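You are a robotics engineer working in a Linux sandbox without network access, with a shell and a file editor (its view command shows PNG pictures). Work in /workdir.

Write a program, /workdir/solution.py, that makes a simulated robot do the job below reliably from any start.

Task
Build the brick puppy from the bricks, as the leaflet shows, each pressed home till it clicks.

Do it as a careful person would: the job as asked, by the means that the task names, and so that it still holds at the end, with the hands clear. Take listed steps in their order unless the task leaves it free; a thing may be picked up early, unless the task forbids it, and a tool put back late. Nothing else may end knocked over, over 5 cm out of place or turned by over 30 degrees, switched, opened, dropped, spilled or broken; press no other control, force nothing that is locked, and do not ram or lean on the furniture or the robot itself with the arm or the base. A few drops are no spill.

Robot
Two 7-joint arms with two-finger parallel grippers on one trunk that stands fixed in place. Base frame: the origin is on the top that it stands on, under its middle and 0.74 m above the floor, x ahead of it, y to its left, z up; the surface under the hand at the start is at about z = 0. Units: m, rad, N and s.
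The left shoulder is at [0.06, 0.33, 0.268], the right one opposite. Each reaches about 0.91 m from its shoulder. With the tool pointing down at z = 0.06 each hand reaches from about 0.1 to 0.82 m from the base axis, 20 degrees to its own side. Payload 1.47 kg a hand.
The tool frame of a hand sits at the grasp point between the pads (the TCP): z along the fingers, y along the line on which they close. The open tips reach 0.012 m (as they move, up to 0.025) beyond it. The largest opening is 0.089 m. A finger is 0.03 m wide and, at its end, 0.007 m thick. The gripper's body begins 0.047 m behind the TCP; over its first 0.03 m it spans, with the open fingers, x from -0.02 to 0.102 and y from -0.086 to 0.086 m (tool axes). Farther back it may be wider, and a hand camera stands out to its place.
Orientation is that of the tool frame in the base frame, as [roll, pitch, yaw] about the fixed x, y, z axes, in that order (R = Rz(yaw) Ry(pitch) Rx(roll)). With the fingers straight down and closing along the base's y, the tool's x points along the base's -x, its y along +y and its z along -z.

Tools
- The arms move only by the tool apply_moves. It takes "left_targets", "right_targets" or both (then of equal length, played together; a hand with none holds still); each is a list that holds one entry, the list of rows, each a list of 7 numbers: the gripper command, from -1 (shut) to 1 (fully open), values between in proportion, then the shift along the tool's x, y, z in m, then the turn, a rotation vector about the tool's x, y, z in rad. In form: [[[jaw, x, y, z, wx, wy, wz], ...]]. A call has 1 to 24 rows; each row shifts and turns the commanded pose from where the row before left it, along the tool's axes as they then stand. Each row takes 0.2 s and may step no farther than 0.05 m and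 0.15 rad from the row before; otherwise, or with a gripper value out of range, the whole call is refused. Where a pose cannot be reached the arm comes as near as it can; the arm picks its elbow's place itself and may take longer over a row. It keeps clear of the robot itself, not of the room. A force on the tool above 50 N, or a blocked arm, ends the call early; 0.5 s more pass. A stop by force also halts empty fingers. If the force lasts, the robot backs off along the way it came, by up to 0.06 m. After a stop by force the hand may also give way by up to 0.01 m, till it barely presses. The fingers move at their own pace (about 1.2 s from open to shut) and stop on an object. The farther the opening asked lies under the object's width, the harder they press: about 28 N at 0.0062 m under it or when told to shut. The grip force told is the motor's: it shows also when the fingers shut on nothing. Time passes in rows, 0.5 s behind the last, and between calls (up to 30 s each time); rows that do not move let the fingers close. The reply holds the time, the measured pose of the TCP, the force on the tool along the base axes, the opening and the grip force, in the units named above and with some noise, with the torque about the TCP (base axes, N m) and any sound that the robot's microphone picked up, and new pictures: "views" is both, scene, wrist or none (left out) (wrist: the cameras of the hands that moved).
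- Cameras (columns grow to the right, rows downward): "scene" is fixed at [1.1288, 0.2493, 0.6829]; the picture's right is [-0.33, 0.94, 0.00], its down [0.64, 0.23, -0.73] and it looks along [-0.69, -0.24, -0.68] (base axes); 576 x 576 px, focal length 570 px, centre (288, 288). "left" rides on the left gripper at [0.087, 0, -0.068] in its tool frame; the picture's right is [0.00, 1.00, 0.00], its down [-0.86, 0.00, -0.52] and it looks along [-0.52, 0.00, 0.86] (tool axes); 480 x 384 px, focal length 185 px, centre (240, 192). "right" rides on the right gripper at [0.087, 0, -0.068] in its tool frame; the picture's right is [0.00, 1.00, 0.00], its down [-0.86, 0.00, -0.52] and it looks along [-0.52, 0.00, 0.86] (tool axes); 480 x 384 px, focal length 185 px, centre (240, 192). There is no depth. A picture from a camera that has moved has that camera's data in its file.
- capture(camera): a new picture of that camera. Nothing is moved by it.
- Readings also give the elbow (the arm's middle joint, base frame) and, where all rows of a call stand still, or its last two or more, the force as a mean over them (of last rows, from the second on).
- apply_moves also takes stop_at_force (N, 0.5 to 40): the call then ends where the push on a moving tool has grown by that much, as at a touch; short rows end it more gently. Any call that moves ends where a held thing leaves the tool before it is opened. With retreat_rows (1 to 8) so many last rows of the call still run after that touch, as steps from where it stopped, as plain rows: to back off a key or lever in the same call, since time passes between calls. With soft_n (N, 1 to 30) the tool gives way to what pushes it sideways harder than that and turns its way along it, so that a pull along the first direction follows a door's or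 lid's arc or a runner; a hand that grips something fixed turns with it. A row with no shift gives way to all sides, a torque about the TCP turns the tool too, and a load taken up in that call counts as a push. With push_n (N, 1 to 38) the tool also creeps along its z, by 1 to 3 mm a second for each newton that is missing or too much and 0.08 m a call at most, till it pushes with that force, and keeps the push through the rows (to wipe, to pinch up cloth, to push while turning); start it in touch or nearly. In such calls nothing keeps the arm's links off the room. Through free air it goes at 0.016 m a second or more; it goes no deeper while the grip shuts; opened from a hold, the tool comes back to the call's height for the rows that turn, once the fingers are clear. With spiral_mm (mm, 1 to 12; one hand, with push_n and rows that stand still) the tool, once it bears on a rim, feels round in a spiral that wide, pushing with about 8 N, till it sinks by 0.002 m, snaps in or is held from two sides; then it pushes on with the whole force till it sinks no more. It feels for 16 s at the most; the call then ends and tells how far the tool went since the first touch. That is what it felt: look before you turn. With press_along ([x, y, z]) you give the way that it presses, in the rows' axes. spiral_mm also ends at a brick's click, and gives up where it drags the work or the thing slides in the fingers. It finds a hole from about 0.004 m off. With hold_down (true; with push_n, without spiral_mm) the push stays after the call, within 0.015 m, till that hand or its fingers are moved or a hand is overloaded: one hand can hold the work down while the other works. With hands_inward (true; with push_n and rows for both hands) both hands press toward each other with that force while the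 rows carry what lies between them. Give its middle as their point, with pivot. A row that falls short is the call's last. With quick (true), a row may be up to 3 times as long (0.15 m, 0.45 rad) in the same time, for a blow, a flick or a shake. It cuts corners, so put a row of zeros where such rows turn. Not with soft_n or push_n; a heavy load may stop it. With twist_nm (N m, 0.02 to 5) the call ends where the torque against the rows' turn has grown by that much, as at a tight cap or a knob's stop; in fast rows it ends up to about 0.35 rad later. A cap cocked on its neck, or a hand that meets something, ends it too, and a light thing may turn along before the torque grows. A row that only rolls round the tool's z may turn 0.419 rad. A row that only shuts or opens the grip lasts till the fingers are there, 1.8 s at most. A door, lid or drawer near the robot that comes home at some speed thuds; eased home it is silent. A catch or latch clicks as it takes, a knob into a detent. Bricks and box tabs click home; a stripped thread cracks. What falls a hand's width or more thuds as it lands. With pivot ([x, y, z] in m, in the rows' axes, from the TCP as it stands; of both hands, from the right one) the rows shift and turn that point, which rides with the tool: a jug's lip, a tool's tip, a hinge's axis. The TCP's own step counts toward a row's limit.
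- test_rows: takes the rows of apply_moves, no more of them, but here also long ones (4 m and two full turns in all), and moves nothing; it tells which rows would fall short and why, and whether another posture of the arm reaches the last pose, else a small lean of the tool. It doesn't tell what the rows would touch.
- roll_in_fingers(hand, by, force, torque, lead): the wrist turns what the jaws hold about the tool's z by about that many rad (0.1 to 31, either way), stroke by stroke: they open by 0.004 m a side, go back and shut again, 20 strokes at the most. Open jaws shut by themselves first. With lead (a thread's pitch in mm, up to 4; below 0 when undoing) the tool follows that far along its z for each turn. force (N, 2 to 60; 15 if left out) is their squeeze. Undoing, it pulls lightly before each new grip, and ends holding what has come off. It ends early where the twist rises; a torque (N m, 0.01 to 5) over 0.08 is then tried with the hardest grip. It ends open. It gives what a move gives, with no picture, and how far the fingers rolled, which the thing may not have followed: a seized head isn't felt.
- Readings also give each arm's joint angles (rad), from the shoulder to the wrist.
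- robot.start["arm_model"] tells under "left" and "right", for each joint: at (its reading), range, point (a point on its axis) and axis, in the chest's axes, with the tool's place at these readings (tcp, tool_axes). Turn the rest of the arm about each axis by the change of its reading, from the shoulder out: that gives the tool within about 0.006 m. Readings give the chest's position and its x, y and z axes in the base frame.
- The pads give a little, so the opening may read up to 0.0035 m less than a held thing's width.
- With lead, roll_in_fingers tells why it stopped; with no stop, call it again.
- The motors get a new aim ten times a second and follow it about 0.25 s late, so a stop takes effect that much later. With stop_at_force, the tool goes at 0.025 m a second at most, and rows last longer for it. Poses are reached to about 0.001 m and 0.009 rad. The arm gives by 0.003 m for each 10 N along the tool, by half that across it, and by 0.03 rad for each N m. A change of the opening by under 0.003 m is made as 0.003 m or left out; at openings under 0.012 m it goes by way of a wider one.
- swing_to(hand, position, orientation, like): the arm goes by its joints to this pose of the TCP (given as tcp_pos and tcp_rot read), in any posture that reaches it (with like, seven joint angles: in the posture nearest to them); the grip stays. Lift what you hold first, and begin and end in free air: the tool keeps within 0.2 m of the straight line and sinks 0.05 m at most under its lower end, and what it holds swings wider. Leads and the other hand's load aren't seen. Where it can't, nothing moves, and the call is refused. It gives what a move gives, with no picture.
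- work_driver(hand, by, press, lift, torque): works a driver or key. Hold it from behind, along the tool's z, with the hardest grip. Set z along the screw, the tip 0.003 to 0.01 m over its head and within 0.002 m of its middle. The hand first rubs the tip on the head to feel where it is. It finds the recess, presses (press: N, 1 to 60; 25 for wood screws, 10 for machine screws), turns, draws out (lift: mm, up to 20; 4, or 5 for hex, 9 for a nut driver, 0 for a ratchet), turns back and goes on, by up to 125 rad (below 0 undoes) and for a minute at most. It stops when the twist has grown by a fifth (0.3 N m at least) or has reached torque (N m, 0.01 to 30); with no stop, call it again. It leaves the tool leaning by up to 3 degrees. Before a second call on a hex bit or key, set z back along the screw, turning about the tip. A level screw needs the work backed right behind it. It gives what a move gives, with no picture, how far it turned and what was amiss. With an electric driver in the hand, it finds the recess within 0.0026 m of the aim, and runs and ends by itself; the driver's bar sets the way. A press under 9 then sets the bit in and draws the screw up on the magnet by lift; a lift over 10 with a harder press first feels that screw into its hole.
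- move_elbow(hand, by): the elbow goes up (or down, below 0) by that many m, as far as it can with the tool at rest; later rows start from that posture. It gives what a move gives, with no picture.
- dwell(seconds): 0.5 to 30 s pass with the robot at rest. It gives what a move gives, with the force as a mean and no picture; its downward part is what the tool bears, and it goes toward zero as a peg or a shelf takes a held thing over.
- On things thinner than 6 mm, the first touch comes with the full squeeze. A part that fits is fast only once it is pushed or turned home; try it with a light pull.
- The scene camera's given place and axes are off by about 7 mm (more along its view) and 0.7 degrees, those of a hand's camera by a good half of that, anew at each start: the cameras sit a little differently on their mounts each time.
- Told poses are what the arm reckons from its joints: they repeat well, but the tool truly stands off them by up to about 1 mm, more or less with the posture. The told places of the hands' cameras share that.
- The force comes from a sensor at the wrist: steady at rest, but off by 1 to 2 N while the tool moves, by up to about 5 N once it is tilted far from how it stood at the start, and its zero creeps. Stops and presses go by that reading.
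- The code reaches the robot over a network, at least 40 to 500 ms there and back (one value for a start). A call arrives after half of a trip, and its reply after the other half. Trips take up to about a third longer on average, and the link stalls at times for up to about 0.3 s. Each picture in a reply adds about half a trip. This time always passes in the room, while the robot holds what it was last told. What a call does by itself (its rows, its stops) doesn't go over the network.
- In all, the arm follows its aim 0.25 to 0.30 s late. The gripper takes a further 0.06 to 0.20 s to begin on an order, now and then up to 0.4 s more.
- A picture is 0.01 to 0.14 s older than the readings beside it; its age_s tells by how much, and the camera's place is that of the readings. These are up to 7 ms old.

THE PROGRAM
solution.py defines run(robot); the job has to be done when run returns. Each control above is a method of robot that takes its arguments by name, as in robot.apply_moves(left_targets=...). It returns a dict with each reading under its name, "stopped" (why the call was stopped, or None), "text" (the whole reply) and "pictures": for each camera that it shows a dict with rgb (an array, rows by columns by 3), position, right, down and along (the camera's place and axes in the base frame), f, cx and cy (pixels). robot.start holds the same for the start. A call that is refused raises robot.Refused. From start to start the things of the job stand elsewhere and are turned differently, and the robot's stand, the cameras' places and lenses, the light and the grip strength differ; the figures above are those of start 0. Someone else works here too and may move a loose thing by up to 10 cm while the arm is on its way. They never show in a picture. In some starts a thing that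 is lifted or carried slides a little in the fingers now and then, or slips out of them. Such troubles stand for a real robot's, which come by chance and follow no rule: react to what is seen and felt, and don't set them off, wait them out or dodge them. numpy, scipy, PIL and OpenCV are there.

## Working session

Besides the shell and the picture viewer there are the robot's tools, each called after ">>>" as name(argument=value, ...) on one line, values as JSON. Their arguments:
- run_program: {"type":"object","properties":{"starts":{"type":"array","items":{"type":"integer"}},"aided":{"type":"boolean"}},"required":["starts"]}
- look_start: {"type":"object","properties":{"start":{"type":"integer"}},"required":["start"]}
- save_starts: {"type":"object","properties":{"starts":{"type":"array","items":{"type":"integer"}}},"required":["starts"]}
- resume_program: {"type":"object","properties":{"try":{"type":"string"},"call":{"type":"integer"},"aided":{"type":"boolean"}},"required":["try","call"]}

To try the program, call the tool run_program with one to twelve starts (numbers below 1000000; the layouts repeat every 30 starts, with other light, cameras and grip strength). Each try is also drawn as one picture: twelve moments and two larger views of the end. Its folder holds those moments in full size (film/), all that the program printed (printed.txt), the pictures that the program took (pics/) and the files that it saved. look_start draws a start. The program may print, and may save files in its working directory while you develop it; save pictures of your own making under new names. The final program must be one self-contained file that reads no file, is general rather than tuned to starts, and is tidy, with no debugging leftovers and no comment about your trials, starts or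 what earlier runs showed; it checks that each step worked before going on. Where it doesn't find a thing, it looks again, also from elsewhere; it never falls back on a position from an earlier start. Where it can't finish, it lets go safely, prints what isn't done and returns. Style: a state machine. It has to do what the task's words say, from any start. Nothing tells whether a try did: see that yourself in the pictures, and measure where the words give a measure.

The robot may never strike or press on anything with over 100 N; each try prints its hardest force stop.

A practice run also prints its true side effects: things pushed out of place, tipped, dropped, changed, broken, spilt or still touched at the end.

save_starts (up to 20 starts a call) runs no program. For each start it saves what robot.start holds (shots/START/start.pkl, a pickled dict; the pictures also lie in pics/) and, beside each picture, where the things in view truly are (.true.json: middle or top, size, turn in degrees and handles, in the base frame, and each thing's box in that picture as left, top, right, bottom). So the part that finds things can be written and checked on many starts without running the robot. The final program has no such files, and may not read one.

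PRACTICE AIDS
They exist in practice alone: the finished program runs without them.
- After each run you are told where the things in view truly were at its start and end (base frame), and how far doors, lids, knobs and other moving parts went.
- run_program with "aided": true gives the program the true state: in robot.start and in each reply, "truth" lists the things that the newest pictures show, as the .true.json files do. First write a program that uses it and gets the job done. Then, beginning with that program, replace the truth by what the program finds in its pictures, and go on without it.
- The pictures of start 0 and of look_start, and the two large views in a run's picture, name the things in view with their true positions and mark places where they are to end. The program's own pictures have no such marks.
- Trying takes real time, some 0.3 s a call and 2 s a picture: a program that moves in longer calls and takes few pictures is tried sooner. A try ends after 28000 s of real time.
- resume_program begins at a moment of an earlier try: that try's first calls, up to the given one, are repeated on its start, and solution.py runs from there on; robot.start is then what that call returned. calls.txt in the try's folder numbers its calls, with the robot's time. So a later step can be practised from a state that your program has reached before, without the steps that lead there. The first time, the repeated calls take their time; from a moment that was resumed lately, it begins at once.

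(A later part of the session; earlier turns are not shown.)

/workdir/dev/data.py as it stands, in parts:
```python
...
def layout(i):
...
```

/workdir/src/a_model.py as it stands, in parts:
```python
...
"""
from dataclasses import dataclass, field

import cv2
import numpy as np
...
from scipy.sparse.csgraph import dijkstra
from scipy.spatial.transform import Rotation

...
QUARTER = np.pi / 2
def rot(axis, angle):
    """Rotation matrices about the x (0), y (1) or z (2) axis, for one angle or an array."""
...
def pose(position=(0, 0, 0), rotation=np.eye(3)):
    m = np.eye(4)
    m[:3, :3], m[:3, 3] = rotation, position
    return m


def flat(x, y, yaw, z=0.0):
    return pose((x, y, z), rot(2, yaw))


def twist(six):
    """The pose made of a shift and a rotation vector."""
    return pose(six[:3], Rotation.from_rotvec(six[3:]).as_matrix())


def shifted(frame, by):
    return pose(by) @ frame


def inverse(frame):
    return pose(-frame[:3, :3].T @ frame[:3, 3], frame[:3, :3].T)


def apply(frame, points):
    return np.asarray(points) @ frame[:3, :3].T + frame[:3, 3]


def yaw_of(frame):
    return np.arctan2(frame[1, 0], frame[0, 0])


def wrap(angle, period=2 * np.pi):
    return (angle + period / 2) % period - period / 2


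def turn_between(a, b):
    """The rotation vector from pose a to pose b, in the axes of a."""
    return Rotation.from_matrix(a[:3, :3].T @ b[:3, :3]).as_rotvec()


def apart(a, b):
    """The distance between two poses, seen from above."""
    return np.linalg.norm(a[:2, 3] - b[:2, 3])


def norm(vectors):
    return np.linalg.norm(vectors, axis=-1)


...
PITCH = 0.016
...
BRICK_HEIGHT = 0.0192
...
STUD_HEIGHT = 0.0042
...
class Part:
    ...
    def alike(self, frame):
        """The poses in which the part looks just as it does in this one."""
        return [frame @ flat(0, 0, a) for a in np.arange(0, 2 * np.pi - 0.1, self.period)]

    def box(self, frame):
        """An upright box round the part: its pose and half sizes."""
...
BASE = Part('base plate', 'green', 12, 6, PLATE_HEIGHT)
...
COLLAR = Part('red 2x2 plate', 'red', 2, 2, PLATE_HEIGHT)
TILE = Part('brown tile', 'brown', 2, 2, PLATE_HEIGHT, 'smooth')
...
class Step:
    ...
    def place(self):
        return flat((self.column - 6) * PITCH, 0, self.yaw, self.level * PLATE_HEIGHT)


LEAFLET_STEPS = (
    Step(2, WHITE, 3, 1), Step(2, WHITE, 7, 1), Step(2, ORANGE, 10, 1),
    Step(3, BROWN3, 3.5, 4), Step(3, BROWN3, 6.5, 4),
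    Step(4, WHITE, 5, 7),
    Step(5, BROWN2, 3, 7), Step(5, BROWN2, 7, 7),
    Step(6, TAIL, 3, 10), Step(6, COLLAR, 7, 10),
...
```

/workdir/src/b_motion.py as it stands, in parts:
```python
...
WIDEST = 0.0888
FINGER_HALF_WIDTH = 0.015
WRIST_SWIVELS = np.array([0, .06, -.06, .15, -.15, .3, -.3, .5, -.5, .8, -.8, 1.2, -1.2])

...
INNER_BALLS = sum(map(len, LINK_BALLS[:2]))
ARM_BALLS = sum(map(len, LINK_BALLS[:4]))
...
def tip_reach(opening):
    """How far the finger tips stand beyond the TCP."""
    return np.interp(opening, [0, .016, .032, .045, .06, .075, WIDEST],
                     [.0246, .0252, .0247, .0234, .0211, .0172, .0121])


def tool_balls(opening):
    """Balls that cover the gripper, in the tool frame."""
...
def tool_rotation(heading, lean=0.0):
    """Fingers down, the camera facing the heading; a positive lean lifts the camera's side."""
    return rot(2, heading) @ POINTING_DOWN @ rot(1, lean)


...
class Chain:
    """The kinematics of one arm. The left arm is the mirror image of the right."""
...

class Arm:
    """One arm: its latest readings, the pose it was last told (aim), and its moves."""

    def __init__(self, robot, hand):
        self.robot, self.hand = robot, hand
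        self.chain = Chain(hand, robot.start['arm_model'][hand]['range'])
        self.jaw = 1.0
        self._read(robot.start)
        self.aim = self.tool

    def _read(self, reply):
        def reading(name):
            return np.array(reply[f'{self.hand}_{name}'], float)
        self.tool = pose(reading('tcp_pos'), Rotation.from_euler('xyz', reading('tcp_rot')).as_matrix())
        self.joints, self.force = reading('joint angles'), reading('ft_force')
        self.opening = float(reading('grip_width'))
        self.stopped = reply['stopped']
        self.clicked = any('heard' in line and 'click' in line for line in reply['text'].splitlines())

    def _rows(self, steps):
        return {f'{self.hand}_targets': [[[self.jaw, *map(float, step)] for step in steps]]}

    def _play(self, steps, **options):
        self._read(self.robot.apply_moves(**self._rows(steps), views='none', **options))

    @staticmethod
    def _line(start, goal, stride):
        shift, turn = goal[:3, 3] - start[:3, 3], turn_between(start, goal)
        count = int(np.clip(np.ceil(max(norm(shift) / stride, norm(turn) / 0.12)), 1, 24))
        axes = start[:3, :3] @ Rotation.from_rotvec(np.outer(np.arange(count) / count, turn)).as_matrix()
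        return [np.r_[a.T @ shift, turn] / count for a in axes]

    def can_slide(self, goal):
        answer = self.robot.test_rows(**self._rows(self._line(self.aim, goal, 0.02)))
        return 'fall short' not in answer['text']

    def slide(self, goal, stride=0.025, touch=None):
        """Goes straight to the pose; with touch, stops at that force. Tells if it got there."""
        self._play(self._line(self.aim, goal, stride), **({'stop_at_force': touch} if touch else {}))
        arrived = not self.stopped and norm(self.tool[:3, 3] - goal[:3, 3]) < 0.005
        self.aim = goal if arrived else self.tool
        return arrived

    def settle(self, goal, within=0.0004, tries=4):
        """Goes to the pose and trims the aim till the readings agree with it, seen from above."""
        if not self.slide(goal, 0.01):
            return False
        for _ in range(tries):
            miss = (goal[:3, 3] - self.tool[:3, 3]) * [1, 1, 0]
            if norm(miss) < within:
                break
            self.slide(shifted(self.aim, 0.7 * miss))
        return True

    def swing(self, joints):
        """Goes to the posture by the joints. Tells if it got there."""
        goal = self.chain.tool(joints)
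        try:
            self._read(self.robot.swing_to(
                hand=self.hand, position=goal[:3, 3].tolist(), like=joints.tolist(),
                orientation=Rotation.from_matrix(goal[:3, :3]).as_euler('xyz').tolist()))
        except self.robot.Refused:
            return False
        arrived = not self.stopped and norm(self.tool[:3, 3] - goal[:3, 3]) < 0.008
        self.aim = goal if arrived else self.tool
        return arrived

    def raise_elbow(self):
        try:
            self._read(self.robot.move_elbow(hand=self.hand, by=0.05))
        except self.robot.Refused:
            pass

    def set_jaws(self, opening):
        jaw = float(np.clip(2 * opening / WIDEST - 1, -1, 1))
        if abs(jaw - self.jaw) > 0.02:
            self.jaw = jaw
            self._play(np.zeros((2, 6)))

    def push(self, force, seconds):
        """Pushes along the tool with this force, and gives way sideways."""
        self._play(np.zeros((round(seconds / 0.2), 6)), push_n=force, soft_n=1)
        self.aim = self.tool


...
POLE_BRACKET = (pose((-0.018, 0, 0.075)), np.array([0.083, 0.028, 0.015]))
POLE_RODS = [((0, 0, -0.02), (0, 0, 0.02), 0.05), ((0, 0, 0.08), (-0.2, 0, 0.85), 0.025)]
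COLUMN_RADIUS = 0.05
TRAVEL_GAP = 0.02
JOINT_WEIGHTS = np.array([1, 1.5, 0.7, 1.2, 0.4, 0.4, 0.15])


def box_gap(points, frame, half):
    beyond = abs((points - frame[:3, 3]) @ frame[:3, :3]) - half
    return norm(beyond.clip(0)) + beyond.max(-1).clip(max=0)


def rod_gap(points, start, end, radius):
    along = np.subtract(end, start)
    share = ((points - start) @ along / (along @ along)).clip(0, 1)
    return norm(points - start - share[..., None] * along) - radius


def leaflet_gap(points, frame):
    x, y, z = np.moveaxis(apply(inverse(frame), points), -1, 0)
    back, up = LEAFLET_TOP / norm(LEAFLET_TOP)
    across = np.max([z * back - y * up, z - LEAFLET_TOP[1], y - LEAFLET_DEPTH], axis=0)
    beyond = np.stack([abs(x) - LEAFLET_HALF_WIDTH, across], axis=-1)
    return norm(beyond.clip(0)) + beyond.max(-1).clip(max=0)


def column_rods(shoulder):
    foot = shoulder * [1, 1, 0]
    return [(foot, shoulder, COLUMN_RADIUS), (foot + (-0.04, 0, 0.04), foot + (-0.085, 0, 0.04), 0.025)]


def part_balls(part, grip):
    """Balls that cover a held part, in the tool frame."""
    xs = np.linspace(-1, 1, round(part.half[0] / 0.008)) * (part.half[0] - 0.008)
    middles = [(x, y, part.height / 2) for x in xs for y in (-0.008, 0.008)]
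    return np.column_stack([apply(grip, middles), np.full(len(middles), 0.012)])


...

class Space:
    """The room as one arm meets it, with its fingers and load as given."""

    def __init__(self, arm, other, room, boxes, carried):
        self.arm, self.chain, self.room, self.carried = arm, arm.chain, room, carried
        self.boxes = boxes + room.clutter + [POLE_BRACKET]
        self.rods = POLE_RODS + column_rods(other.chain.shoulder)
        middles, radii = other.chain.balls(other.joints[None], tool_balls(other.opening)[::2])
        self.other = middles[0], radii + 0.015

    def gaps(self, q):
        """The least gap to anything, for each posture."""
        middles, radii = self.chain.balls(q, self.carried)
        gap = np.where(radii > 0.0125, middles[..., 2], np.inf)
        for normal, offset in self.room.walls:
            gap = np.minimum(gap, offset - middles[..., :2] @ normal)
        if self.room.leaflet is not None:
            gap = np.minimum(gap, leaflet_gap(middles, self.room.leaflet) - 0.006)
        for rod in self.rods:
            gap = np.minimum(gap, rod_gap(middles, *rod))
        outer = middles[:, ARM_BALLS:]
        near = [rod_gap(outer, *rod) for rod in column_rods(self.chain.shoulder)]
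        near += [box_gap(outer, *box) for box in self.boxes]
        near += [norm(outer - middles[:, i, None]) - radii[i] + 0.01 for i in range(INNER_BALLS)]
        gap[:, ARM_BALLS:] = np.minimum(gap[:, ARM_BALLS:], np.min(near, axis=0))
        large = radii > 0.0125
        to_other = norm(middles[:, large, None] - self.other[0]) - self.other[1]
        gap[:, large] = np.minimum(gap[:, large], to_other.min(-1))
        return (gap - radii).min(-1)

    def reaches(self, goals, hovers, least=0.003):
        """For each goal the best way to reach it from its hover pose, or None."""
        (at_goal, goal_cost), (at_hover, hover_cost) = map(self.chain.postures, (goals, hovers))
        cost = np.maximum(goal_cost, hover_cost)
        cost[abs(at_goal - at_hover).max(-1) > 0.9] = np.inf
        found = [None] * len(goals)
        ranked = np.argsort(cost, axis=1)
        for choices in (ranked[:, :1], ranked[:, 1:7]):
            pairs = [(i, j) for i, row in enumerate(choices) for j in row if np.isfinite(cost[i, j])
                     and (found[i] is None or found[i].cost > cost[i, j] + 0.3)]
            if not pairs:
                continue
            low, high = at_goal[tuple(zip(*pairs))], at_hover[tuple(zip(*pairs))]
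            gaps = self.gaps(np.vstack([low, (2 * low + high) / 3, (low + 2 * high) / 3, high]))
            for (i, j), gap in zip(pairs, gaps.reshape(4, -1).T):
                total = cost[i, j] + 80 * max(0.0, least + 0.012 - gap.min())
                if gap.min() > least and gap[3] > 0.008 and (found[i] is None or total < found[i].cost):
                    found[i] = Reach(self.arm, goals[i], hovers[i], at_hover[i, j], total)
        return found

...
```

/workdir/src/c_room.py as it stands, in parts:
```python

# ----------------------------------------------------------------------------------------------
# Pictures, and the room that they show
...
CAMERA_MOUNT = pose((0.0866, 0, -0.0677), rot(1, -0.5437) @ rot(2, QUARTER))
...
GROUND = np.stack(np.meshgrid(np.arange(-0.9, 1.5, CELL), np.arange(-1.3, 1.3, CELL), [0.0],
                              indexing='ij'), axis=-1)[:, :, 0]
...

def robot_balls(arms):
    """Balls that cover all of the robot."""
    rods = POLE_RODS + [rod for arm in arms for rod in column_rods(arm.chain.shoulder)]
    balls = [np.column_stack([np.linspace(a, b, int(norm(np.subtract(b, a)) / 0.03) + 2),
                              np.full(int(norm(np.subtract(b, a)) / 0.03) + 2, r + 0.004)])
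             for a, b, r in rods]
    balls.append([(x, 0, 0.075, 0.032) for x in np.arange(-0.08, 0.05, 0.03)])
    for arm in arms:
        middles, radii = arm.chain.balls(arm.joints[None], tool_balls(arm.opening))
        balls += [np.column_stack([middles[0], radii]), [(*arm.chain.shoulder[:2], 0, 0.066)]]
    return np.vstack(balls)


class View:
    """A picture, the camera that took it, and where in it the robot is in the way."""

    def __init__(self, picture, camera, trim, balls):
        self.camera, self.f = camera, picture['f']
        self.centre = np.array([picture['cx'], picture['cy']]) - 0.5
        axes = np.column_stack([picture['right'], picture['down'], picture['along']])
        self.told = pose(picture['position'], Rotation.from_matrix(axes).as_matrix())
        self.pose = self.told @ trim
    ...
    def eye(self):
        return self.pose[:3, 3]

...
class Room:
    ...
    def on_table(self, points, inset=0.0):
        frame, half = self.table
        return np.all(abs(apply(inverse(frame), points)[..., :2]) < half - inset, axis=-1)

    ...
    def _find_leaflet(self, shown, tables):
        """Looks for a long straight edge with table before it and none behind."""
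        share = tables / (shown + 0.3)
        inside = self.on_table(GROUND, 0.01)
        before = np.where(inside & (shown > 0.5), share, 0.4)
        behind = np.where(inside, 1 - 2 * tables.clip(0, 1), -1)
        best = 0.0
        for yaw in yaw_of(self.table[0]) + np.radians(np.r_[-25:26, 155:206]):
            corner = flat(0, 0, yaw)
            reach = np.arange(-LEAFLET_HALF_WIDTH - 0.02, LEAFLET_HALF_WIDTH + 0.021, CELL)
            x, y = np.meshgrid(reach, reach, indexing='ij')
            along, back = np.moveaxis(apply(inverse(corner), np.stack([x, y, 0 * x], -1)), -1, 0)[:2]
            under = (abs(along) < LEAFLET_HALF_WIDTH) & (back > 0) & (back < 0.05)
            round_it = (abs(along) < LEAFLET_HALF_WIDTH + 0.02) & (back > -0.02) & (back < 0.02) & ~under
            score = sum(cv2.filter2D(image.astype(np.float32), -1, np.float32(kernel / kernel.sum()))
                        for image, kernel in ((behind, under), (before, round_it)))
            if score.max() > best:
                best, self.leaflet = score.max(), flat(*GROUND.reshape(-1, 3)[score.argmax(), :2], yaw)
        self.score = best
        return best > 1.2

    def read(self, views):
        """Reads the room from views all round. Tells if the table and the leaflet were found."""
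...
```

View /workdir/v/m.png

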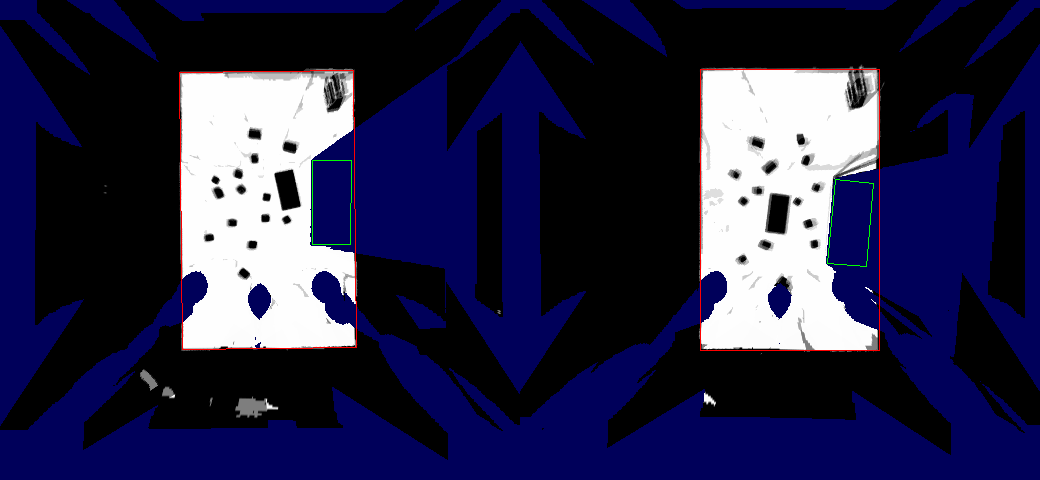

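```bash
cd /workdir && python - <<'E'
import re
s=open('src/b_motion.py').read()
a=s.index('class Arm:'); b=s.index('# ------',a)
s=s[:a]+'''class Arm:
    """One arm: its latest readings and its moves."""

    def __init__(self, robot, hand):
        self.robot, self.hand = robot, hand
        self.chain = Chain(hand, robot.start['arm_model'][hand]['range'])
        self.jaw, self.clicks = 1.0, 0
        self._read(robot.start)

    def _read(self, reply):
        def reading(name):
            return np.array(reply[f'{self.hand}_{name}'], float)
        self.tool = pose(reading('tcp_pos'), Rotation.from_euler('xyz', reading('tcp_rot')).as_matrix())
        self.joints, self.force = reading('joint angles'), reading('ft_force')
        self.opening = float(reading('grip_width'))
        self.stopped = reply['stopped']
        self.clicks += sum(line.count('click') for line in reply['text'].splitlines() if 'heard' in line)

    def _play(self, steps, views='none', **options):
        rows = [[self.jaw, *map(float, step)] for step in steps]
        reply = self.robot.apply_moves(**{f'{self.hand}_targets': [rows]}, views=views, **options)
        self._read(reply)
        return reply

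    def _at(self, goal):
        return not self.stopped and norm(self.tool[:3, 3] - goal[:3, 3]) < 0.008

    def picture(self):
        """Comes to rest and takes a picture with the hand's camera."""
        pictures = self._play(np.zeros((1, 6)), 'wrist').get('pictures') or {}
        return pictures.get(self.hand) or self.robot.capture(camera=self.hand)['pictures'][self.hand]

    def slide(self, goal, stride=0.02, touch=None):
        """Goes straight to the pose; with touch, stops at that force. Tells if it got there."""
        shift, turn = goal[:3, 3] - self.tool[:3, 3], turn_between(self.tool, goal)
        count = int(np.clip(np.ceil(max(norm(shift) / stride, norm(turn) / 0.1)), 1, 24))
        turns = Rotation.from_rotvec(np.outer(np.arange(count) / count, turn)).as_matrix()
        self._play([np.r_[axes.T @ shift, turn] / count for axes in self.tool[:3, :3] @ turns],
                   **({'stop_at_force': touch} if touch else {}))
        return self._at(goal)

    def rise(self, by):
        return self.slide(shifted(self.tool, by * Z))

    def settle(self, goal):
        """Goes to the pose and trims till the readings agree with it."""
        for attempt in range(5):
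            shift, turn = goal[:3, 3] - self.tool[:3, 3], turn_between(self.tool, goal)
            if norm(shift * [1, 1, 0.7]) < 0.0004 and norm(turn) < 0.012:
                break
            gain = 0.6 if attempt else 1.0
            aim = shifted(self.tool @ twist(np.r_[0, 0, 0, gain * turn]), gain * shift)
            if not self.slide(aim, 0.01):
                return False
        return True

    def feel_down(self, depth):
        """Sinks slowly by up to this depth. Tells if it touched something."""
        self.slide(shifted(self.tool, -depth * Z), 0.001, touch=3)
        return bool(self.stopped)

    def swing(self, joints):
        """Goes to the posture by the joints, in short legs. Tells if it got there."""
        legs = int(norm((joints - self.joints) * JOINT_WEIGHTS) / 1.1) + 1
        for posture in np.linspace(self.joints, joints, legs + 1)[1:]:
            goal = self.chain.tool(posture)
            try:
                self._read(self.robot.swing_to(
                    hand=self.hand, position=goal[:3, 3].tolist(), like=posture.tolist(),
                    orientation=Rotation.from_matrix(goal[:3, :3]).as_euler('xyz').tolist()))
            except self.robot.Refused:
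                return False
            if not self._at(goal):
                return False
        return True

    def raise_elbow(self):
        try:
            self._read(self.robot.move_elbow(hand=self.hand, by=0.05))
        except self.robot.Refused:
            pass

    def set_jaws(self, opening):
        jaw = float(np.clip(2 * opening / WIDEST - 1, -1, 1))
        if abs(jaw - self.jaw) > 0.02:
            self.jaw = jaw
            self._play(np.zeros((2, 6)))

    def push(self, force, seconds):
        """Pushes along the tool with this force, and gives way sideways."""
        self._play(np.zeros((round(seconds / 0.2), 6)), push_n=force, soft_n=1)

    def balls(self, postures=None):
        """Balls (x, y, z, radius) that cover the arm as it stands, or in these postures."""
        postures = self.joints[None] if postures is None else postures
        middles, radii = self.chain.balls(postures, tool_balls(self.opening))
        return np.column_stack([middles.reshape(-1, 3), np.tile(radii, len(postures))])


'''+s[b:]
s=s.replace('''    return [(foot, shoulder, COLUMN_RADIUS), (foot + (-0.04, 0, 0.04), foot + (-0.085, 0, 0.04), 0.025)]''',
'''    return [(foot, shoulder, COLUMN_RADIUS), (foot - 0.01 * Z, foot, FLANGE_RADIUS),
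            (foot + (-0.04, 0, 0.04), foot + (-0.085, 0, 0.04), 0.025)]''')
s=s.replace("COLUMN_RADIUS = 0.05\n","COLUMN_RADIUS = 0.05\nFLANGE_RADIUS = 0.064\n")
s=s.replace("JOINT_WEIGHTS = np.array([1, 1.5, 0.7, 1.2, 0.4, 0.4, 0.15])\n","")
s=s.replace("WRIST_SWIVELS =","JOINT_WEIGHTS = np.array([1, 1.5, 0.7, 1.2, 0.4, 0.4, 0.15])\nWRIST_SWIVELS =",1)
a=s.index('class Space:'); b=s.index('    def reaches')
s=s[:a]+'''class Space:
    """The room as one arm meets it.

    tool: the balls on its tool; boxes: things that its hand keeps off; floor: the height that its
    fingers and their load keep over; others: balls that stand for the other arm.
    """

    def __init__(self, arm, room, tool, boxes=(), floor=-np.inf, others=None):
        self.arm, self.chain, self.room, self.tool = arm, arm.chain, room, tool
        self.boxes, self.floor, self.others = [*boxes, *room.clutter, POLE_BRACKET], floor, others
        self.rods = POLE_RODS + column_rods(arm.chain.shoulder * [1, -1, 1])

    def gaps(self, q):
        """The least gap to anything, for each posture."""
        middles, radii = self.chain.balls(q, self.tool)
        gap = middles[..., 2] - np.where(radii > 0.0125, max(self.floor, 0), self.floor)
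        for normal, offset in self.room.walls:
            gap = np.minimum(gap, offset - middles[..., :2] @ normal)
        if self.room.leaflet is not None:
            gap = np.minimum(gap, leaflet_gap(middles, self.room.leaflet) - 0.006)
        for rod in self.rods:
            gap = np.minimum(gap, rod_gap(middles, *rod))
        if self.others is not None:
            gap = np.minimum(gap, ball_gap(middles, self.others) - 0.015)
        outer = middles[:, ARM_BALLS:]
        near = [rod_gap(outer, *rod) for rod in column_rods(self.chain.shoulder)]
        near += [box_gap(outer, *box) for box in self.boxes]
        near += [norm(outer - middles[:, i, None]) - radii[i] + 0.01 for i in range(INNER_BALLS)]
        gap[:, ARM_BALLS:] = np.minimum(gap[:, ARM_BALLS:], np.min(near, axis=0))
        return (gap - radii).min(-1)

'''+s[b:]
s=s.replace('''def leaflet_gap(''','''def ball_gap(points, balls):
    return (cdist(points.reshape(-1, 3), balls[:, :3]) - balls[:, 3]).min(-1).reshape(points.shape[:-1])


def leaflet_gap(''')
s=s.replace('''    def reaches(self, goals, hovers, least=0.003):
        """For each goal the best way to reach it from its hover pose, or None."""
''','''    def reaches(self, goals, height, least=0.003):
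        """For each goal the best way to reach it from so high over it, or None."""
        hovers = [shifted(goal, height * Z) for goal in goals]
''')
open('src/b_motion.py','w').write(s)
s=open('src/a_model.py').read()
s=s.replace("from scipy.spatial.transform","from scipy.spatial.distance import cdist\nfrom scipy.spatial.transform").replace("from dataclasses import dataclass, field\n","from dataclasses import dataclass\nfrom enum import Enum, auto\n")
s=s.replace('''def norm(vectors):''','''def tilt_of(frame):
    return np.arccos(np.clip(frame[2, 2], -1, 1))


def norm(vectors):''')
open('src/a_model.py','w').write(s)
s=open('src/c_room.py').read()
a=s.index('def robot_balls'); b=s.index('class View')
s=s[:a]+'''def robot_balls(arms):
    """Balls that cover all of the robot."""
    balls = [arm.balls() for arm in arms]
    for start, end, radius in POLE_RODS + [rod for arm in arms for rod in column_rods(arm.chain.shoulder)]:
        count = int(norm(np.subtract(end, start)) / 0.03) + 2
        balls.append(np.linspace((*start, radius + 0.004), (*end, radius + 0.004), count))
    return np.vstack(balls + [np.linspace((-0.08, 0, 0.075, 0.032), (0.04, 0, 0.075, 0.032), 5)])


'''+s[b:]
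s=s.replace("behind = np.where(inside, 1 - 2 * tables.clip(0, 1), -1)","behind = np.where(inside, 1 - share, -1)")
open('src/c_room.py','w').write(s)
E
cat > src/f_plan.py <<'E'


# ----------------------------------------------------------------------------------------------
# Choosing grips and ways
# ----------------------------------------------------------------------------------------------

LOOK_HEIGHT = 0.07          # over a grasp
CARRY_HEIGHT = 0.045        # over a place
LOOSE_HEIGHT = 0.026        # that loose parts may have
JAW_MARGIN = 0.014
LEANS = np.array([0, .25, -.25, .5, -.45, -.6, .7, .85, 1.0, 1.12])
SKEWS = (0, .15, -.15, .3, -.3, .45, -.45)
HEADINGS = np.arange(8) * np.pi / 4


def tip_height(part):
    """How far over the part's underside the finger tips stand: over the studs round it, if they can."""
    return {COLLAR: 0.0015, TILE: 0.0025}.get(part, 0.0065)


def tip_depth(opening, lean):
    """How far under the TCP the lowest corner of the fingers is."""
    return tip_reach(opening) * np.cos(lean) + FINGER_HALF_WIDTH * abs(np.sin(lean))


def grasp(part, frame, heading, lean=0.0):
    """The tool pose that takes a part lying on the table, and the part's width between the pads."""
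    rotation = tool_rotation(heading, lean)
    corners = apply(frame, part.corners)
    width = np.ptp(corners @ rotation[:, 1])
    pad = np.array([-FINGER_HALF_WIDTH * np.clip(lean / 0.7, -1, 1), 0, tip_reach(width)])
    position = apply(frame, part.middle) - rotation @ pad
    position[2] = corners[:, 2].min() + tip_height(part) + tip_depth(width, lean)
    return pose(position, rotation), width


def building_grips(step):
    """The poses of the part in the tool frame with which it can be pressed on."""
    headings = (0, np.pi) if step.part.top == 'slope' else (0,)
    return [inverse(shifted(grasp(step.part, np.eye(4), heading)[0], step.grip_shift * X))
            for heading in headings]


def cheapest(choices):
    return min(filter(None, choices), key=lambda choice: choice.cost, default=None)


@dataclass(eq=False)
class Plan:
    """How a piece is taken. With a stopover it is only set down there, to be gripped anew."""
    piece: Piece
    pick: Reach
    width: float
    cost: float
    lean: float = 0.0
    stopover: Reach = None

    def __post_init__(self):
        self.grip = inverse(self.pick.goal) @ self.piece.pose


class Planner:
    """Finds grips, places and ways for the arms in the world as it is known."""

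    def __init__(self, arms, world):
        self.arms, self.world = arms, world
        self.shunned = []

    def other(self, arm):
        return self.arms[arm is self.arms[0]]

    def _reaches(self, space, goals, height):
        """Like Space.reaches; poses that are far off or that have failed cost more."""
        found = space.reaches(goals, height)
        for reach in filter(None, found):
            reach.cost += 0.3 * norm((reach.joints - space.arm.joints) * JOINT_WEIGHTS)
            reach.cost += 2 * sum(arm is space.arm and apart(tool, reach.goal) < 0.02 and
                                  norm(turn_between(tool, reach.goal)) < 0.1 for arm, tool in self.shunned)
        return found

    def _among_pieces(self, arm, width, piece, squeeze):
        """The space for taking this piece; its loose neighbours may be nudged by squeeze."""
        boxes = [other.part.box(other.pose) for other in self.world.pieces
                 if other is not piece and apart(other.pose, piece.pose) < 0.25]
        boxes = [(frame, half - squeeze) for frame, half in boxes] + self.world.structure_boxes()
        return Space(arm, self.world.room, tool_balls(min(width + JAW_MARGIN, WIDEST)), boxes)

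    def put(self, arm, step, grip):
        """The best way to bring the part, so gripped, to its place in the puppy."""
        turns = (0,) if step.part.top == 'slope' else (0, np.pi)
        goals = [self.world.plate @ step.place @ flat(0, 0, turn) @ inverse(grip) for turn in turns]
        found = self._reaches(Space(arm, self.world.room, tool_balls(2 * PITCH + JAW_MARGIN)),
                              goals, CARRY_HEIGHT)
        for reach in filter(None, found):
            reach.cost += 8 * apart(reach.goal @ CAMERA_MOUNT, self.world.plate)
        return cheapest(found)

    def direct(self, piece, step, squeeze=0.0):
        """The best plan that takes the piece straight to its place."""
        if tilt_of(piece.pose) > 0.15:
            return None
        plans = []
        for arm in self.arms:
            space = self._among_pieces(arm, 2 * PITCH, piece, squeeze)
            for grip in building_grips(step):
                goals = [frame @ inverse(grip) for frame in piece.part.alike(piece.pose)]
                pick = cheapest(self._reaches(space, goals, LOOK_HEIGHT))
                put = pick and self.put(arm, step, grip)
                if put:
                    turned_piece = Piece(piece.part, pick.goal @ grip, piece.detail)
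                    plans.append(Plan(turned_piece, pick, 2 * PITCH, pick.cost + put.cost))
        return cheapest(plans)

    def _leaning_picks(self, piece, squeeze):
        """Ways to take a piece with a leaning hand, each with the lean that sets it down best."""
        tilt = tilt_of(piece.pose)
        axes = [sign * axis for axis in piece.pose[:3, :3].T if abs(axis[2]) < 0.2 for sign in (1, -1)]
        for arm in self.arms:
            for closing, skew in ((axis, skew) for axis in axes for skew in SKEWS):
                heading = np.arctan2(closing[1], closing[0]) - QUARTER + skew
                goals, widths = zip(*(grasp(piece.part, piece.pose, heading, lean) for lean in LEANS))
                if widths[0] > WIDEST - JAW_MARGIN:
                    continue
                space = self._among_pieces(arm, widths[0], piece, squeeze)
                for lean, pick in zip(LEANS, self._reaches(space, goals, LOOK_HEIGHT)):
                    if not pick:
                        continue
                    up = pick.goal[:3, :3].T @ piece.pose[:3, 2]
                    ends = np.r_[np.arctan2(up[0], -up[2]), -np.pi, np.pi].clip(LEANS.min(), LEANS.max())
                    tilts = np.arccos((up[0] * np.sin(ends) - up[2] * np.cos(ends)).clip(-1, 1))
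                    if tilts.min() < max(0.3, tilt - 1.4):
                        end = ends[tilts.argmin()]
                        cost = (pick.cost + 6 * abs(skew) + abs(lean) + abs(end) + 4 * tilts.min()
                                + 15 * widths[0])
                        yield Plan(piece, pick, widths[0], cost, lean), end

    def _free_spots(self, piece):
        """Clear places on the table in easy reach, the best first."""
        world, spots = self.world, GROUND[::6, ::6].reshape(-1, 3)
        spots = spots[world.room.on_table(spots, 0.08)]
        gaps = [norm(spots - other.pose[:3, 3]) - norm(other.part.half) for other in world.pieces
                if other is not piece]
        gaps += [box_gap(spots, *box) for box in world.structure_boxes() + world.room.clutter]
        gaps += [leaflet_gap(spots, world.room.leaflet) - 0.04, norm(spots) - 0.15]
        ranges = np.array([norm(spots - arm.chain.shoulder * [1, 1, 0]) for arm in self.arms])
        gap = np.min(gaps + [ranges.min(0) - 0.2], axis=0)
        cost = (norm(spots - piece.pose[:3, 3]) + 0.5 * norm(spots - world.plate[:3, 3])
                + 15 * (0.075 - gap).clip(0) + 5 * (ranges.min(0) - 0.58).clip(0))
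        chosen = []
        for i in np.argsort(cost):
            if gap[i] > 0.045 and all(norm(spots[i] - spot) > 0.07 for spot in chosen):
                chosen.append(spots[i])
        return chosen[:20]

    def stopover(self, plan, lean, step):
        """The best way to set the piece down with this lean, where it can be taken anew."""
        arm, part = plan.pick.arm, plan.piece.part
        space = self._among_pieces(arm, plan.width, plan.piece, 0.0)
        for spot in self._free_spots(plan.piece):
            space.boxes = space.boxes + [other.part.box(other.pose) for other in self.world.pieces if
                                         other is not plan.piece and norm(other.pose[:3, 3] - spot) < 0.2]
            goals = []
            for heading in HEADINGS:
                frame = pose(rotation=tool_rotation(heading, lean)) @ plan.grip
                low = min(apply(frame, part.corners)[:, 2].min(), -tip_depth(plan.width, lean) - 0.001)
                position = np.r_[(spot - apply(frame, part.middle))[:2], -low]
                goals.append(pose(position, tool_rotation(heading, lean)))
            for reach in sorted(filter(None, space.reaches(goals, CARRY_HEIGHT)), key=lambda r: r.cost + 0.3
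                                * norm((r.joints - plan.pick.joints) * JOINT_WEIGHTS))[:3]:
                lying = reach.goal @ plan.grip
                if tilt_of(lying) > 0.3 or self.direct(Piece(part, flat(*lying[:2, 3], yaw_of(lying)), 0), step):
                    return reach
        return None

    def relay(self, piece, step, squeeze=0.0):
        """The best plan that brings the piece to a better place, or sets it on its feet."""
        for plan, lean in sorted(self._leaning_picks(piece, squeeze), key=lambda pair: pair[0].cost)[:8]:
            plan.stopover = self.stopover(plan, lean, step)
            if plan.stopover:
                return plan
        return None

    def fetch(self, step):
        """The best plan for any loose piece of the step's kind."""
        pieces = [piece for piece in self.world.pieces if piece.part is step.part]
        for squeeze in (0.0, 0.006):
            for way in (self.direct, self.relay):
                plan = cheapest([way(piece, step, squeeze) for piece in pieces])
                if plan:
                    return plan
        return None

    def open_space(self, arm, load=None, others=None):
        """The space for travelling, with a load (part, grip) or without."""
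        tool = np.vstack([tool_balls(arm.opening)] + ([part_balls(*load)] if load else []))
        return Space(arm, self.world.room, tool, self.world.structure_boxes(), LOOSE_HEIGHT, others)

    def viewpoint(self, point, height, arms=None, headings=HEADINGS):
        """The best pose from which a hand's camera looks down at the point."""
        for up, back in ((0, -0.04), (0, 0.02), (0.06, -0.03), (0.06, 0.06), (0.12, 0.14), (0.2, 0.26)):
            goals = [pose(point * [1, 1, 0] + (height + up) * Z - back * rot(2, heading) @ X,
                          tool_rotation(heading)) for heading in headings]
            best = cheapest([reach for arm in arms or self.arms
                             for reach in self._reaches(self.open_space(arm), goals, 0.0)])
            if best:
                return best
        return None

    def parkings(self, arm, swept):
        """Folded postures of this arm that are clear of the swept balls, the best first."""
        goals = [pose(arm.chain.shoulder + rot(2, bearing) @ (radius, 0, 0.08), tool_rotation(bearing + turn))
                 for bearing in np.arange(-2.75, 2.8, 0.25) for radius in (0.24, 0.36)
                 for turn in (np.pi, QUARTER, -QUARTER)]
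        found = list(filter(None, self._reaches(self.open_space(arm), goals, 0.0)))
        for reach in found:
            balls = arm.balls(reach.joints[None])[INNER_BALLS:]
            reach.cost += 30 * max(0.0, 0.16 - (ball_gap(balls[:, :3], swept) - balls[:, 3]).min())
        return [reach.joints for reach in sorted(found, key=lambda reach: reach.cost)[:6]]

    def travel(self, arm, joints, load=None):
        """Moves the arm to the posture; the other arm makes way first. Tells if it got there."""
        other = self.other(arm)
        route = self.open_space(arm, load).route(arm.joints, joints)
        if route is None:
            return False
        ends = [arm.joints] + route
        swept = arm.balls(np.vstack([np.linspace(a, b, 8) for a, b in zip(ends, ends[1:])]))
        balls = other.balls()[INNER_BALLS:]
        if (ball_gap(balls[:, :3], swept) - balls[:, 3]).min() < 0.06:
            for parking in self.parkings(other, swept):
                way = self.open_space(other, others=arm.balls()).route(other.joints, parking)
                if way and all(other.swing(posture) for posture in way):
                    break
            route = self.open_space(arm, load, other.balls()).route(arm.joints, joints)
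        return route is not None and all(arm.swing(posture) for posture in route)
E
cat > src/g_job.py <<'E'


# ----------------------------------------------------------------------------------------------
# The job
# ----------------------------------------------------------------------------------------------

SURVEY_HEIGHT = 0.36
ALIGN_HEIGHT = 0.009        # of a part over its home, before it is lowered onto the studs
NEIGHBOUR_GAP = 0.003       # kept from a part beside its place on the way down
PRESS_FORCES = (20, 30)
SEAT_TRIALS = np.array([0, 0.0009, -0.0009, 0.0018, -0.0018])
SETBACKS_ALLOWED = 14


class State(Enum):
    SURVEY = auto()         # look all round from high up
    CHOOSE = auto()         # choose a piece, an arm and a grip for the next step
    SEARCH = auto()         # look elsewhere for what is missing
    CALIBRATE = auto()      # find how the hand's camera sits on its mount
    APPROACH = auto()       # go over the piece and look at it closely
    GRASP = auto()
    SET_DOWN = auto()       # put the piece on the table for a better grip
    CARRY = auto()
    ALIGN = auto()          # bring the part just over its studs
    PRESS = auto()          # press it home in the fingers
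    PRESS_TOP = auto()      # press it home with the finger tips
    CHECK = auto()          # let go and look at the result
    RECOVER = auto()        # free the hand after something went wrong
    FINISH = auto()
    DONE = auto()


class Job:
    """The state machine. Each state is a method of the same name that returns the next state."""

    def __init__(self, robot):
        self.arms = [Arm(robot, hand) for hand in ('left', 'right')]
        self.world = World(self.arms)
        self.planner = Planner(self.arms, self.world)
        self.arm = self.plan = self.sights = self.trouble = None
        self.last_seen = np.zeros(3)
        self.setbacks = self.seatings = self.rounds = 0

    def run(self):
        state = State.SURVEY
        while state is not State.DONE:
            state = getattr(self, state.name.lower())()

    @property
    def step(self):
        return LEAFLET_STEPS[len(self.world.built)]

    @property
    def load(self):
        return self.plan.piece.part, self.plan.grip

    @property
    def holding(self):
        return self.arm.jaw == -1 and self.arm.opening > 0.012

    def setback(self, trouble, then=State.RECOVER):
        self.trouble = trouble
        self.setbacks += 1
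        return then if self.setbacks <= SETBACKS_ALLOWED else State.FINISH

    def survey(self):
        for arm in self.arms:
            arm.raise_elbow()
            arm.set_jaws(WIDEST)
            arm.rise(SURVEY_HEIGHT + 0.02 * self.setbacks - arm.tool[2, 3])
        views = []
        for arm in self.arms:
            views.append(self.world.look(arm))
            turn = -np.sign(arm.joints[6]) * QUARTER
            for _ in range(3):
                joints = np.r_[arm.joints[:6], np.clip(wrap(arm.joints[6] + turn), -3, 3)]
                if self.planner.travel(arm, joints):
                    views.append(self.world.look(arm))
        if not self.world.survey(views):
            return self.setback('the table or the leaflet was not found',
                                State.SURVEY if self.setbacks < 2 else State.FINISH)
        return State.CHOOSE

    def choose(self):
        if len(self.world.built) == len(LEAFLET_STEPS):
            return State.FINISH
        self.rounds += 1
        if self.rounds > 60:
            return self.setback(f'no good grip on the {self.step.part.name}', State.FINISH)
        self.plan = self.world.plate is not None and self.planner.fetch(self.step)
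        if not self.plan:
            return State.SEARCH
        self.arm, self.sights = self.plan.pick.arm, None
        self.last_seen = self.plan.piece.pose[:3, 3]
        return State.APPROACH if self.arm.hand in self.world.trims else State.CALIBRATE

    def search(self):
        wanted = BASE if self.world.plate is None else self.step.part
        if self.sights is None:
            self.sights = self.world.likely_places(wanted, self.last_seen)
        while self.sights:
            reach = self.planner.viewpoint(*self.sights.pop(0))
            if reach and self.planner.travel(reach.arm, reach.joints):
                self.world.scan(self.world.look(reach.arm))
                return State.CHOOSE
        return self.setback(f'the {wanted.name} was not found in reach', State.FINISH)

    def calibrate(self):
        plate, views = self.world.plate, []
        self.arm.set_jaws(WIDEST)
        for heading in yaw_of(plate) + 0.6 + QUARTER * np.arange(4):
            reach = self.planner.viewpoint(plate[:3, 3], self.world.structure_height() + 0.09,
                                           [self.arm], [heading])
            if reach and self.planner.travel(self.arm, reach.joints):
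                views.append(self.world.look(self.arm))
        if not self.world.calibrate(self.arm.hand, views):
            return self.setback('the base plate was not seen clearly', State.CHOOSE)
        return State.CHOOSE

    def approach(self):
        arm, pick = self.arm, self.plan.pick
        arm.set_jaws(self.plan.width + JAW_MARGIN)
        if not self.planner.travel(arm, pick.joints):
            self.planner.shunned.append((arm, pick.goal))
            return self.setback(f'no way to the {self.step.part.name}')
        view = self.world.look(arm)
        self.world.scan(view)
        plan = self.world.plate is not None and self.planner.fetch(self.step)
        if (not plan or plan.pick.arm is not arm or plan.piece.view is not view
                or abs(plan.pick.joints - arm.joints).max() > 0.35 or apart(plan.pick.goal, arm.tool) > 0.02):
            return State.CHOOSE
        self.plan = plan
        return State.GRASP

    def grasp(self):
        arm, plan, part = self.arm, self.plan, self.plan.piece.part
        goal = plan.pick.goal
        self.planner.shunned.append((arm, goal))
        arm.set_jaws(plan.width + JAW_MARGIN)
        if not (arm.slide(shifted(goal, (LOOSE_HEIGHT + 0.01) * Z)) and
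                arm.slide(shifted(goal, 0.003 * Z), 0.005, touch=6)):
            return self.setback(f'something is in the way at the {part.name}')
        if part.height < BRICK_HEIGHT:
            if not arm.feel_down(0.014):
                return self.setback('the table was not felt')
            lift = tip_height(part) + tip_depth(plan.width, plan.lean) - tip_depth(arm.opening, plan.lean)
            goal = shifted(goal, (arm.tool[2, 3] + lift - goal[2, 3]) * Z)
        arm.settle(goal)
        arm.set_jaws(0)
        if not self.holding or not (plan.stopover or abs(arm.opening - plan.width) < 0.004):
            return self.setback(f'the {part.name} was not gripped squarely')
        if not plan.stopover:
            plan.grip = self.world.gripped(self.world.look(arm), plan.piece)
            if plan.grip is None:
                return self.setback(f'the {part.name} is not between the fingers')
        self.world.forget(plan.piece)
        self.planner.shunned.pop()
        arm.rise(CARRY_HEIGHT + 0.005)
        return State.SET_DOWN if plan.stopover else State.CARRY

    def set_down(self):
        arm, plan = self.arm, self.plan
        there = (self.holding and self.planner.travel(arm, plan.stopover.joints, self.load)
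                 and arm.slide(shifted(plan.stopover.goal, 0.012 * Z)))
        if not (there and self.holding and arm.feel_down(0.02)):
            return self.setback(f'the {plan.piece.part.name} could not be set down')
        arm.set_jaws(plan.width + JAW_MARGIN)
        self.world.expect(plan.piece.part, arm.tool @ plan.grip)
        arm.rise(LOOK_HEIGHT)
        self.world.scan(self.world.look(arm))
        return State.CHOOSE

    def carry(self):
        arm, name = self.arm, self.step.part.name
        for _ in range(4):
            put = self.holding and self.planner.put(arm, self.step, self.plan.grip)
            if not (put and self.planner.travel(arm, put.joints, self.load) and self.holding):
                return self.setback(f'the {name} did not get to its place')
            goal = self.measure()
            if goal is None:
                return self.setback(f'the {name} or its place was not seen')
            if apart(goal, arm.tool) < 0.012 and norm(turn_between(arm.tool, goal)) < 0.2:
                self.goal, self.seatings = goal, 0
                return State.ALIGN
        return self.setback('the base plate keeps moving')

    def measure(self):
        """Looks at the held part and the plate. Gives the tool pose that has the part at home."""
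        view = self.world.look(self.arm)
        grip = self.world.held(view, *self.load)
        if grip is None or not self.world.find_plate(view, self.load):
            return None
        self.plan.grip = grip
        held = view.tool @ grip
        home = min(self.step.part.alike(self.world.plate @ self.step.place),
                   key=lambda frame: norm(turn_between(held, frame)))
        return home @ inverse(held) @ self.arm.tool

    def align(self):
        arm, name = self.arm, self.step.part.name
        aside = NEIGHBOUR_GAP * self.world.away_from_neighbour(self.step)
        if arm.tool[2, 3] > self.goal[2, 3] + 0.02:
            if not (arm.slide(shifted(self.goal, aside + (LOOSE_HEIGHT + 0.006) * Z)) and
                    arm.slide(shifted(self.goal, aside + ALIGN_HEIGHT * Z), 0.005, touch=5)):
                return self.setback(f'something is in the way of the {name}')
        for _ in range(4):
            arm.settle(shifted(self.goal, ALIGN_HEIGHT * Z))
            self.goal = self.measure() if self.holding else None
            if self.goal is None:
                return self.setback(f'the {name} or its place was not seen')
            if apart(self.goal, arm.tool) > 0.012:
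                arm.rise(CARRY_HEIGHT)
                return self.setback('the base plate was moved', State.CARRY)
            if apart(self.goal, arm.tool) < 0.0006 and norm(turn_between(arm.tool, self.goal)) < 0.025:
                break
        return State.PRESS

    def press(self):
        arm, part = self.arm, self.step.part
        if self.seatings:
            arm.settle(shifted(self.goal, ALIGN_HEIGHT * Z + SEAT_TRIALS[self.seatings] * arm.tool[:3, 0]))
        arm.clicks = 0
        if arm.feel_down(ALIGN_HEIGHT + 0.002) and arm.tool[2, 3] - self.goal[2, 3] < STUD_HEIGHT + 0.003:
            if part is TILE:
                arm.push(5, 0.8)
                arm.push(1, 0.6)
                return State.PRESS_TOP
            if self.push_home():
                return State.CHECK
        self.seatings += 1
        arm.rise(ALIGN_HEIGHT - STUD_HEIGHT)
        if self.seatings == len(SEAT_TRIALS) or not self.holding:
            return self.setback(f'the {part.name} does not click home')
        self.goal = self.measure()
        return State.ALIGN if self.goal is not None else self.setback(f'the {part.name} was not seen')

    def push_home(self):
        for force in PRESS_FORCES:
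            self.arm.push(force, 1.6)
            if self.arm.clicks:
                break
        self.arm.push(1, 1.0)
        return self.arm.clicks > 0

    def press_top(self):
        arm, part = self.arm, self.step.part
        arm.set_jaws(2 * PITCH + JAW_MARGIN)
        top = self.goal @ self.plan.grip @ pose(part.height * Z)
        over = pose(top[:3, 3] + (tip_reach(0) + ALIGN_HEIGHT) * Z, self.goal[:3, :3])
        arm.slide(shifted(over, 0.004 * Z))
        arm.set_jaws(0.004)
        arm.settle(over)
        if not (arm.feel_down(ALIGN_HEIGHT + 0.002) and self.push_home()):
            return self.setback(f'the {part.name} does not click home')
        arm.rise(0.01)
        return State.CHECK

    def check(self):
        arm, step = self.arm, self.step
        arm.set_jaws(2 * PITCH + JAW_MARGIN)
        arm.rise(CARRY_HEIGHT + 0.01)
        if not self.world.confirm(self.world.look(arm), step):
            return self.setback(f'the {step.part.name} is not in its place')
        self.setbacks = self.rounds = 0
        self.planner.shunned.clear()
        return State.CHOOSE

    def recover(self):
        arm = self.arm
        self.last_seen = arm.tool[:3, 3]
        if self.holding and self.world.lifted(self.plan.piece):
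            arm.rise(max(0.0, self.world.structure_height() + CARRY_HEIGHT - arm.tool[2, 3]))
            self.plan.stopover = self.planner.stopover(self.plan, self.plan.lean, self.step)
            return State.SET_DOWN if self.plan.stopover else State.FINISH
        arm.set_jaws(self.plan.width + JAW_MARGIN)
        arm.rise(LOOK_HEIGHT)
        self.world.scan(self.world.look(arm))
        return State.CHOOSE

    def finish(self):
        for arm in self.arms:
            if arm.tool[2, 3] < 0.25:
                arm.rise(0.06)
        left = LEAFLET_STEPS[len(self.world.built):]
        if left:
            print(f'Not done, as {self.trouble}. Still to put on: '
                  + ', '.join(f'{step.part.name} (step {step.number})' for step in left) + '.')
        else:
            print('The puppy is built.')
        return State.DONE


def run(robot):
    Job(robot).run()
E
python - <<'E'
import sys; sys.path.insert(0,'/workdir/dev')
from data import *
import json
print([ (t['name'],t['centre'],t['yaw']) for t in layout(8) if 'slope' in t['name']])
print(open('/workdir/runs/004_start8/pics/046_right.json').read())
E
sed -n 1,60p runs/008_start8/printed.txt | cut -c1-220 | head -30
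```

```text
[('white two-by-two sloped brick', [0.45, -0.285, 0.012], 70.0), ('beige two-by-two sloped brick', [0.371, 0.197, 0.012], 165.0)]
{"position": [0.3458, -0.1599, 0.1678], "right": [-0.0191, 0.9998, -0.0002], "down": [0.8557, 0.0164, 0.5173], "along": [0.5172, 0.0097, -0.8558], "f": 185.1, "cx": 240.0, "cy": 192.0, "age_s": 0.079}
 t 48.2 right [ 0.3725 -0.0157  0.0411] rpy [ -0.21   0.   170.83] F [0.2 0.  0. ] T [0.02, 0.03, 0.02] w 0.0316 26.9 stopped in row 5 (right hand): the force on the tool changed []
 t 49.4 right [ 0.3726 -0.0156  0.0411] rpy [ -0.26   0.   170.83] F [-0.3 -0.5  2.6] T [-0.02, 0.03, -0.01] w 0.0316 26.5  []
 t 50.5 right [ 0.3727 -0.0154  0.041 ] rpy [ -0.26   0.   170.83] F [-1.  -1.2  5. ] T [-0.03, 0.07, 0.01] w 0.0316 26.8  []
 t 51.7 right [ 0.3732 -0.0148  0.0405] rpy [ -0.26   0.   170.83] F [-1.4 -1.5  6.6] T [-0.06, 0.07, 0.01] w 0.0316 26.4  []
 t 52.9 right [ 0.3734 -0.0148  0.0404] rpy [ -0.26   0.   170.89] F [-1.5 -1.   8.3] T [-0.06, 0.1, 0.01] w 0.0316 27.2  []
 t 54.0 right [ 0.3734 -0.0147  0.0404] rpy [ -0.38   0.   170.89] F [-1.4 -1.1  8.2] T [-0.05, 0.1, 0.01] w 0.0316 27.5  []
 t 55.2 right [ 0.3734 -0.0147  0.0402] rpy [ -0.32   0.   170.89] F [-2.5 -2.1 10.9] T [-0.06, 0.11, 0.01] w 0.0316 26.5  []
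 t 56.4 right [ 0.3738 -0.0145  0.04  ] rpy [ -0.38   0.   170.89] F [-2.8 -2.4 12.2] T [-0.06, 0.13, 0.01] w 0.0316 27.0  []
 t 57.5 right [ 0.3739 -0.0144  0.0379] rpy [ -0.38   0.   170.89] F [-2.2 -1.8 10. ] T [-0.08, 0.15, 0.01] w 0.0316 27.0  []
 t 58.7 right [ 0.3743 -0.014   0.0379] rpy [ -0.38   0.11 170.78] F [-2.7 -2.4 12.3] T [-0.1, 0.15, 0.02] w 0.0316 27.5  ['heard: click']
 t 59.8 right [ 0.3733 -0.015   0.0376] rpy [ -0.38   0.11 170.78] F [1.3 0.3 1.9] T [0.04, 0.01, 0.0] w 0.0316 27.0  []
still t 61.6 right [ 0.3725 -0.0159  0.0366] rpy [  0.09   0.   170.83] F [ 0.3  0.1 -0.2] T [-0.01, 0.04, 0.01] w 0.0443 0.2  []
 t 62.8 right [ 0.3725 -0.0154  0.0664] rpy [  0.03   0.   170.83] F [0.3 0.1 0.2] T [-0.01, 0.05, 0.0] w 0.0443 0.0  []
go [ 0.35 -0.26  0.08] t 65.3 right [ 0.3504 -0.2604  0.08  ] rpy [ -0.21   0.06 170.83] F [0.2 0.1 0.1] T [-0.02, 0.04, 0.01] w 0.0443 0.0  []
still t 67.2 right [ 0.3506 -0.2599  0.08  ] rpy [ -0.09   0.06 170.95] F [ 0.3  0.  -0.1] T [0.0, 0.05, 0.01] w 0.0 21.5  []
swing t 68.9 right [ 0.35   -0.26    0.0695] rpy [ -0.03   0.   143.33] F [0.4 0.2 0. ] T [-0.02, 0.06, 0.0] w 0.0 21.9  []
go [ 0.35 -0.26  0.03] t 70.0 right [ 0.3492 -0.2597  0.0305] rpy [  0.09  -0.11 143.39] F [ 0.  -0.1  0. ] T [0.02, 0.02, 0.0] w 0.0 21.9  []
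still t 71.2 right [ 0.3493 -0.2599  0.0306] rpy [ -0.03   0.   143.33] F [0.3 0.  0.1] T [0.0, 0.05, 0.01] w 0.0 21.6  []
 t 73.9 right [ 0.3498 -0.26    0.0245] rpy [ -0.03   0.   143.33] F [0.4 0.  0.1] T [0.02, 0.04, -0.01] w 0.0 21.4 stopped in row 9 (right hand): the force on the tool changed []
 t 76.4 right [ 0.3498 -0.26    0.0244] rpy [  0.09  -0.   143.33] F [-6.6 -1.6 17.6] T [-0.03, 0.17, 0.0] w 0.0 22.5  []
RES [0.35, -0.26] 0 q [0.223, -0.079, 0.014, 2.861, 0.003, 0.361, 0.874] dp [ 0.   0.  -0.1] F [-6.9 -1.6 17.5]
 t 77.6 right [ 0.35   -0.26    0.0382] rpy [ -0.03   0.   143.33] F [ 0.2  0.  -0.1] T [0.01, 0.04, -0.01] w 0.0 21.5  []
RES    after [ 0.2  0.  13.7]
go [ 0.35 -0.26  0.03] t 78.8 right [ 0.3504 -0.2599  0.03  ] rpy [ -0.03   0.   143.33] F [0.1 0.  0.1] T [0.0, 0.03, 0.0] w 0.0 21.8  []
still t 79.9 right [ 0.3502 -0.26    0.0298] rpy [ -0.03   0.   143.33] F [0.2 0.  0. ] T [0.01, 0.03, 0.01] w 0.0 21.3  []
 t 82.3 right [ 0.3501 -0.2599  0.0243] rpy [ -0.03   0.   143.33] F [0.1 0.1 0. ] T [0.0, 0.02, 0.01] w 0.0 21.9 stopped in row 8 (right hand): the force on the tool changed []
still t 84.9 right [ 0.3505 -0.2598  0.0242] rpy [  0.09  -0.   143.33] F [-7.9 -1.6 20.7] T [-0.09, 0.2, 0.0] w 0.0 22.3  []
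RES [0.35, -0.26] 1 q [0.222, -0.077, 0.016, 2.857, 0.003, 0.361, 0.876] dp [ 0.4  0.1 -0.1] F [-8.1 -1.6 20.7]
 t 86.1 right [ 0.3498 -0.2599  0.0378] rpy [ -0.03   0.   143.33] F [0.2 0.  0.1] T [0.01, 0.05, 0.0] w 0.0 22.3  []
RES    after [-0.3  0.  13.5]
```

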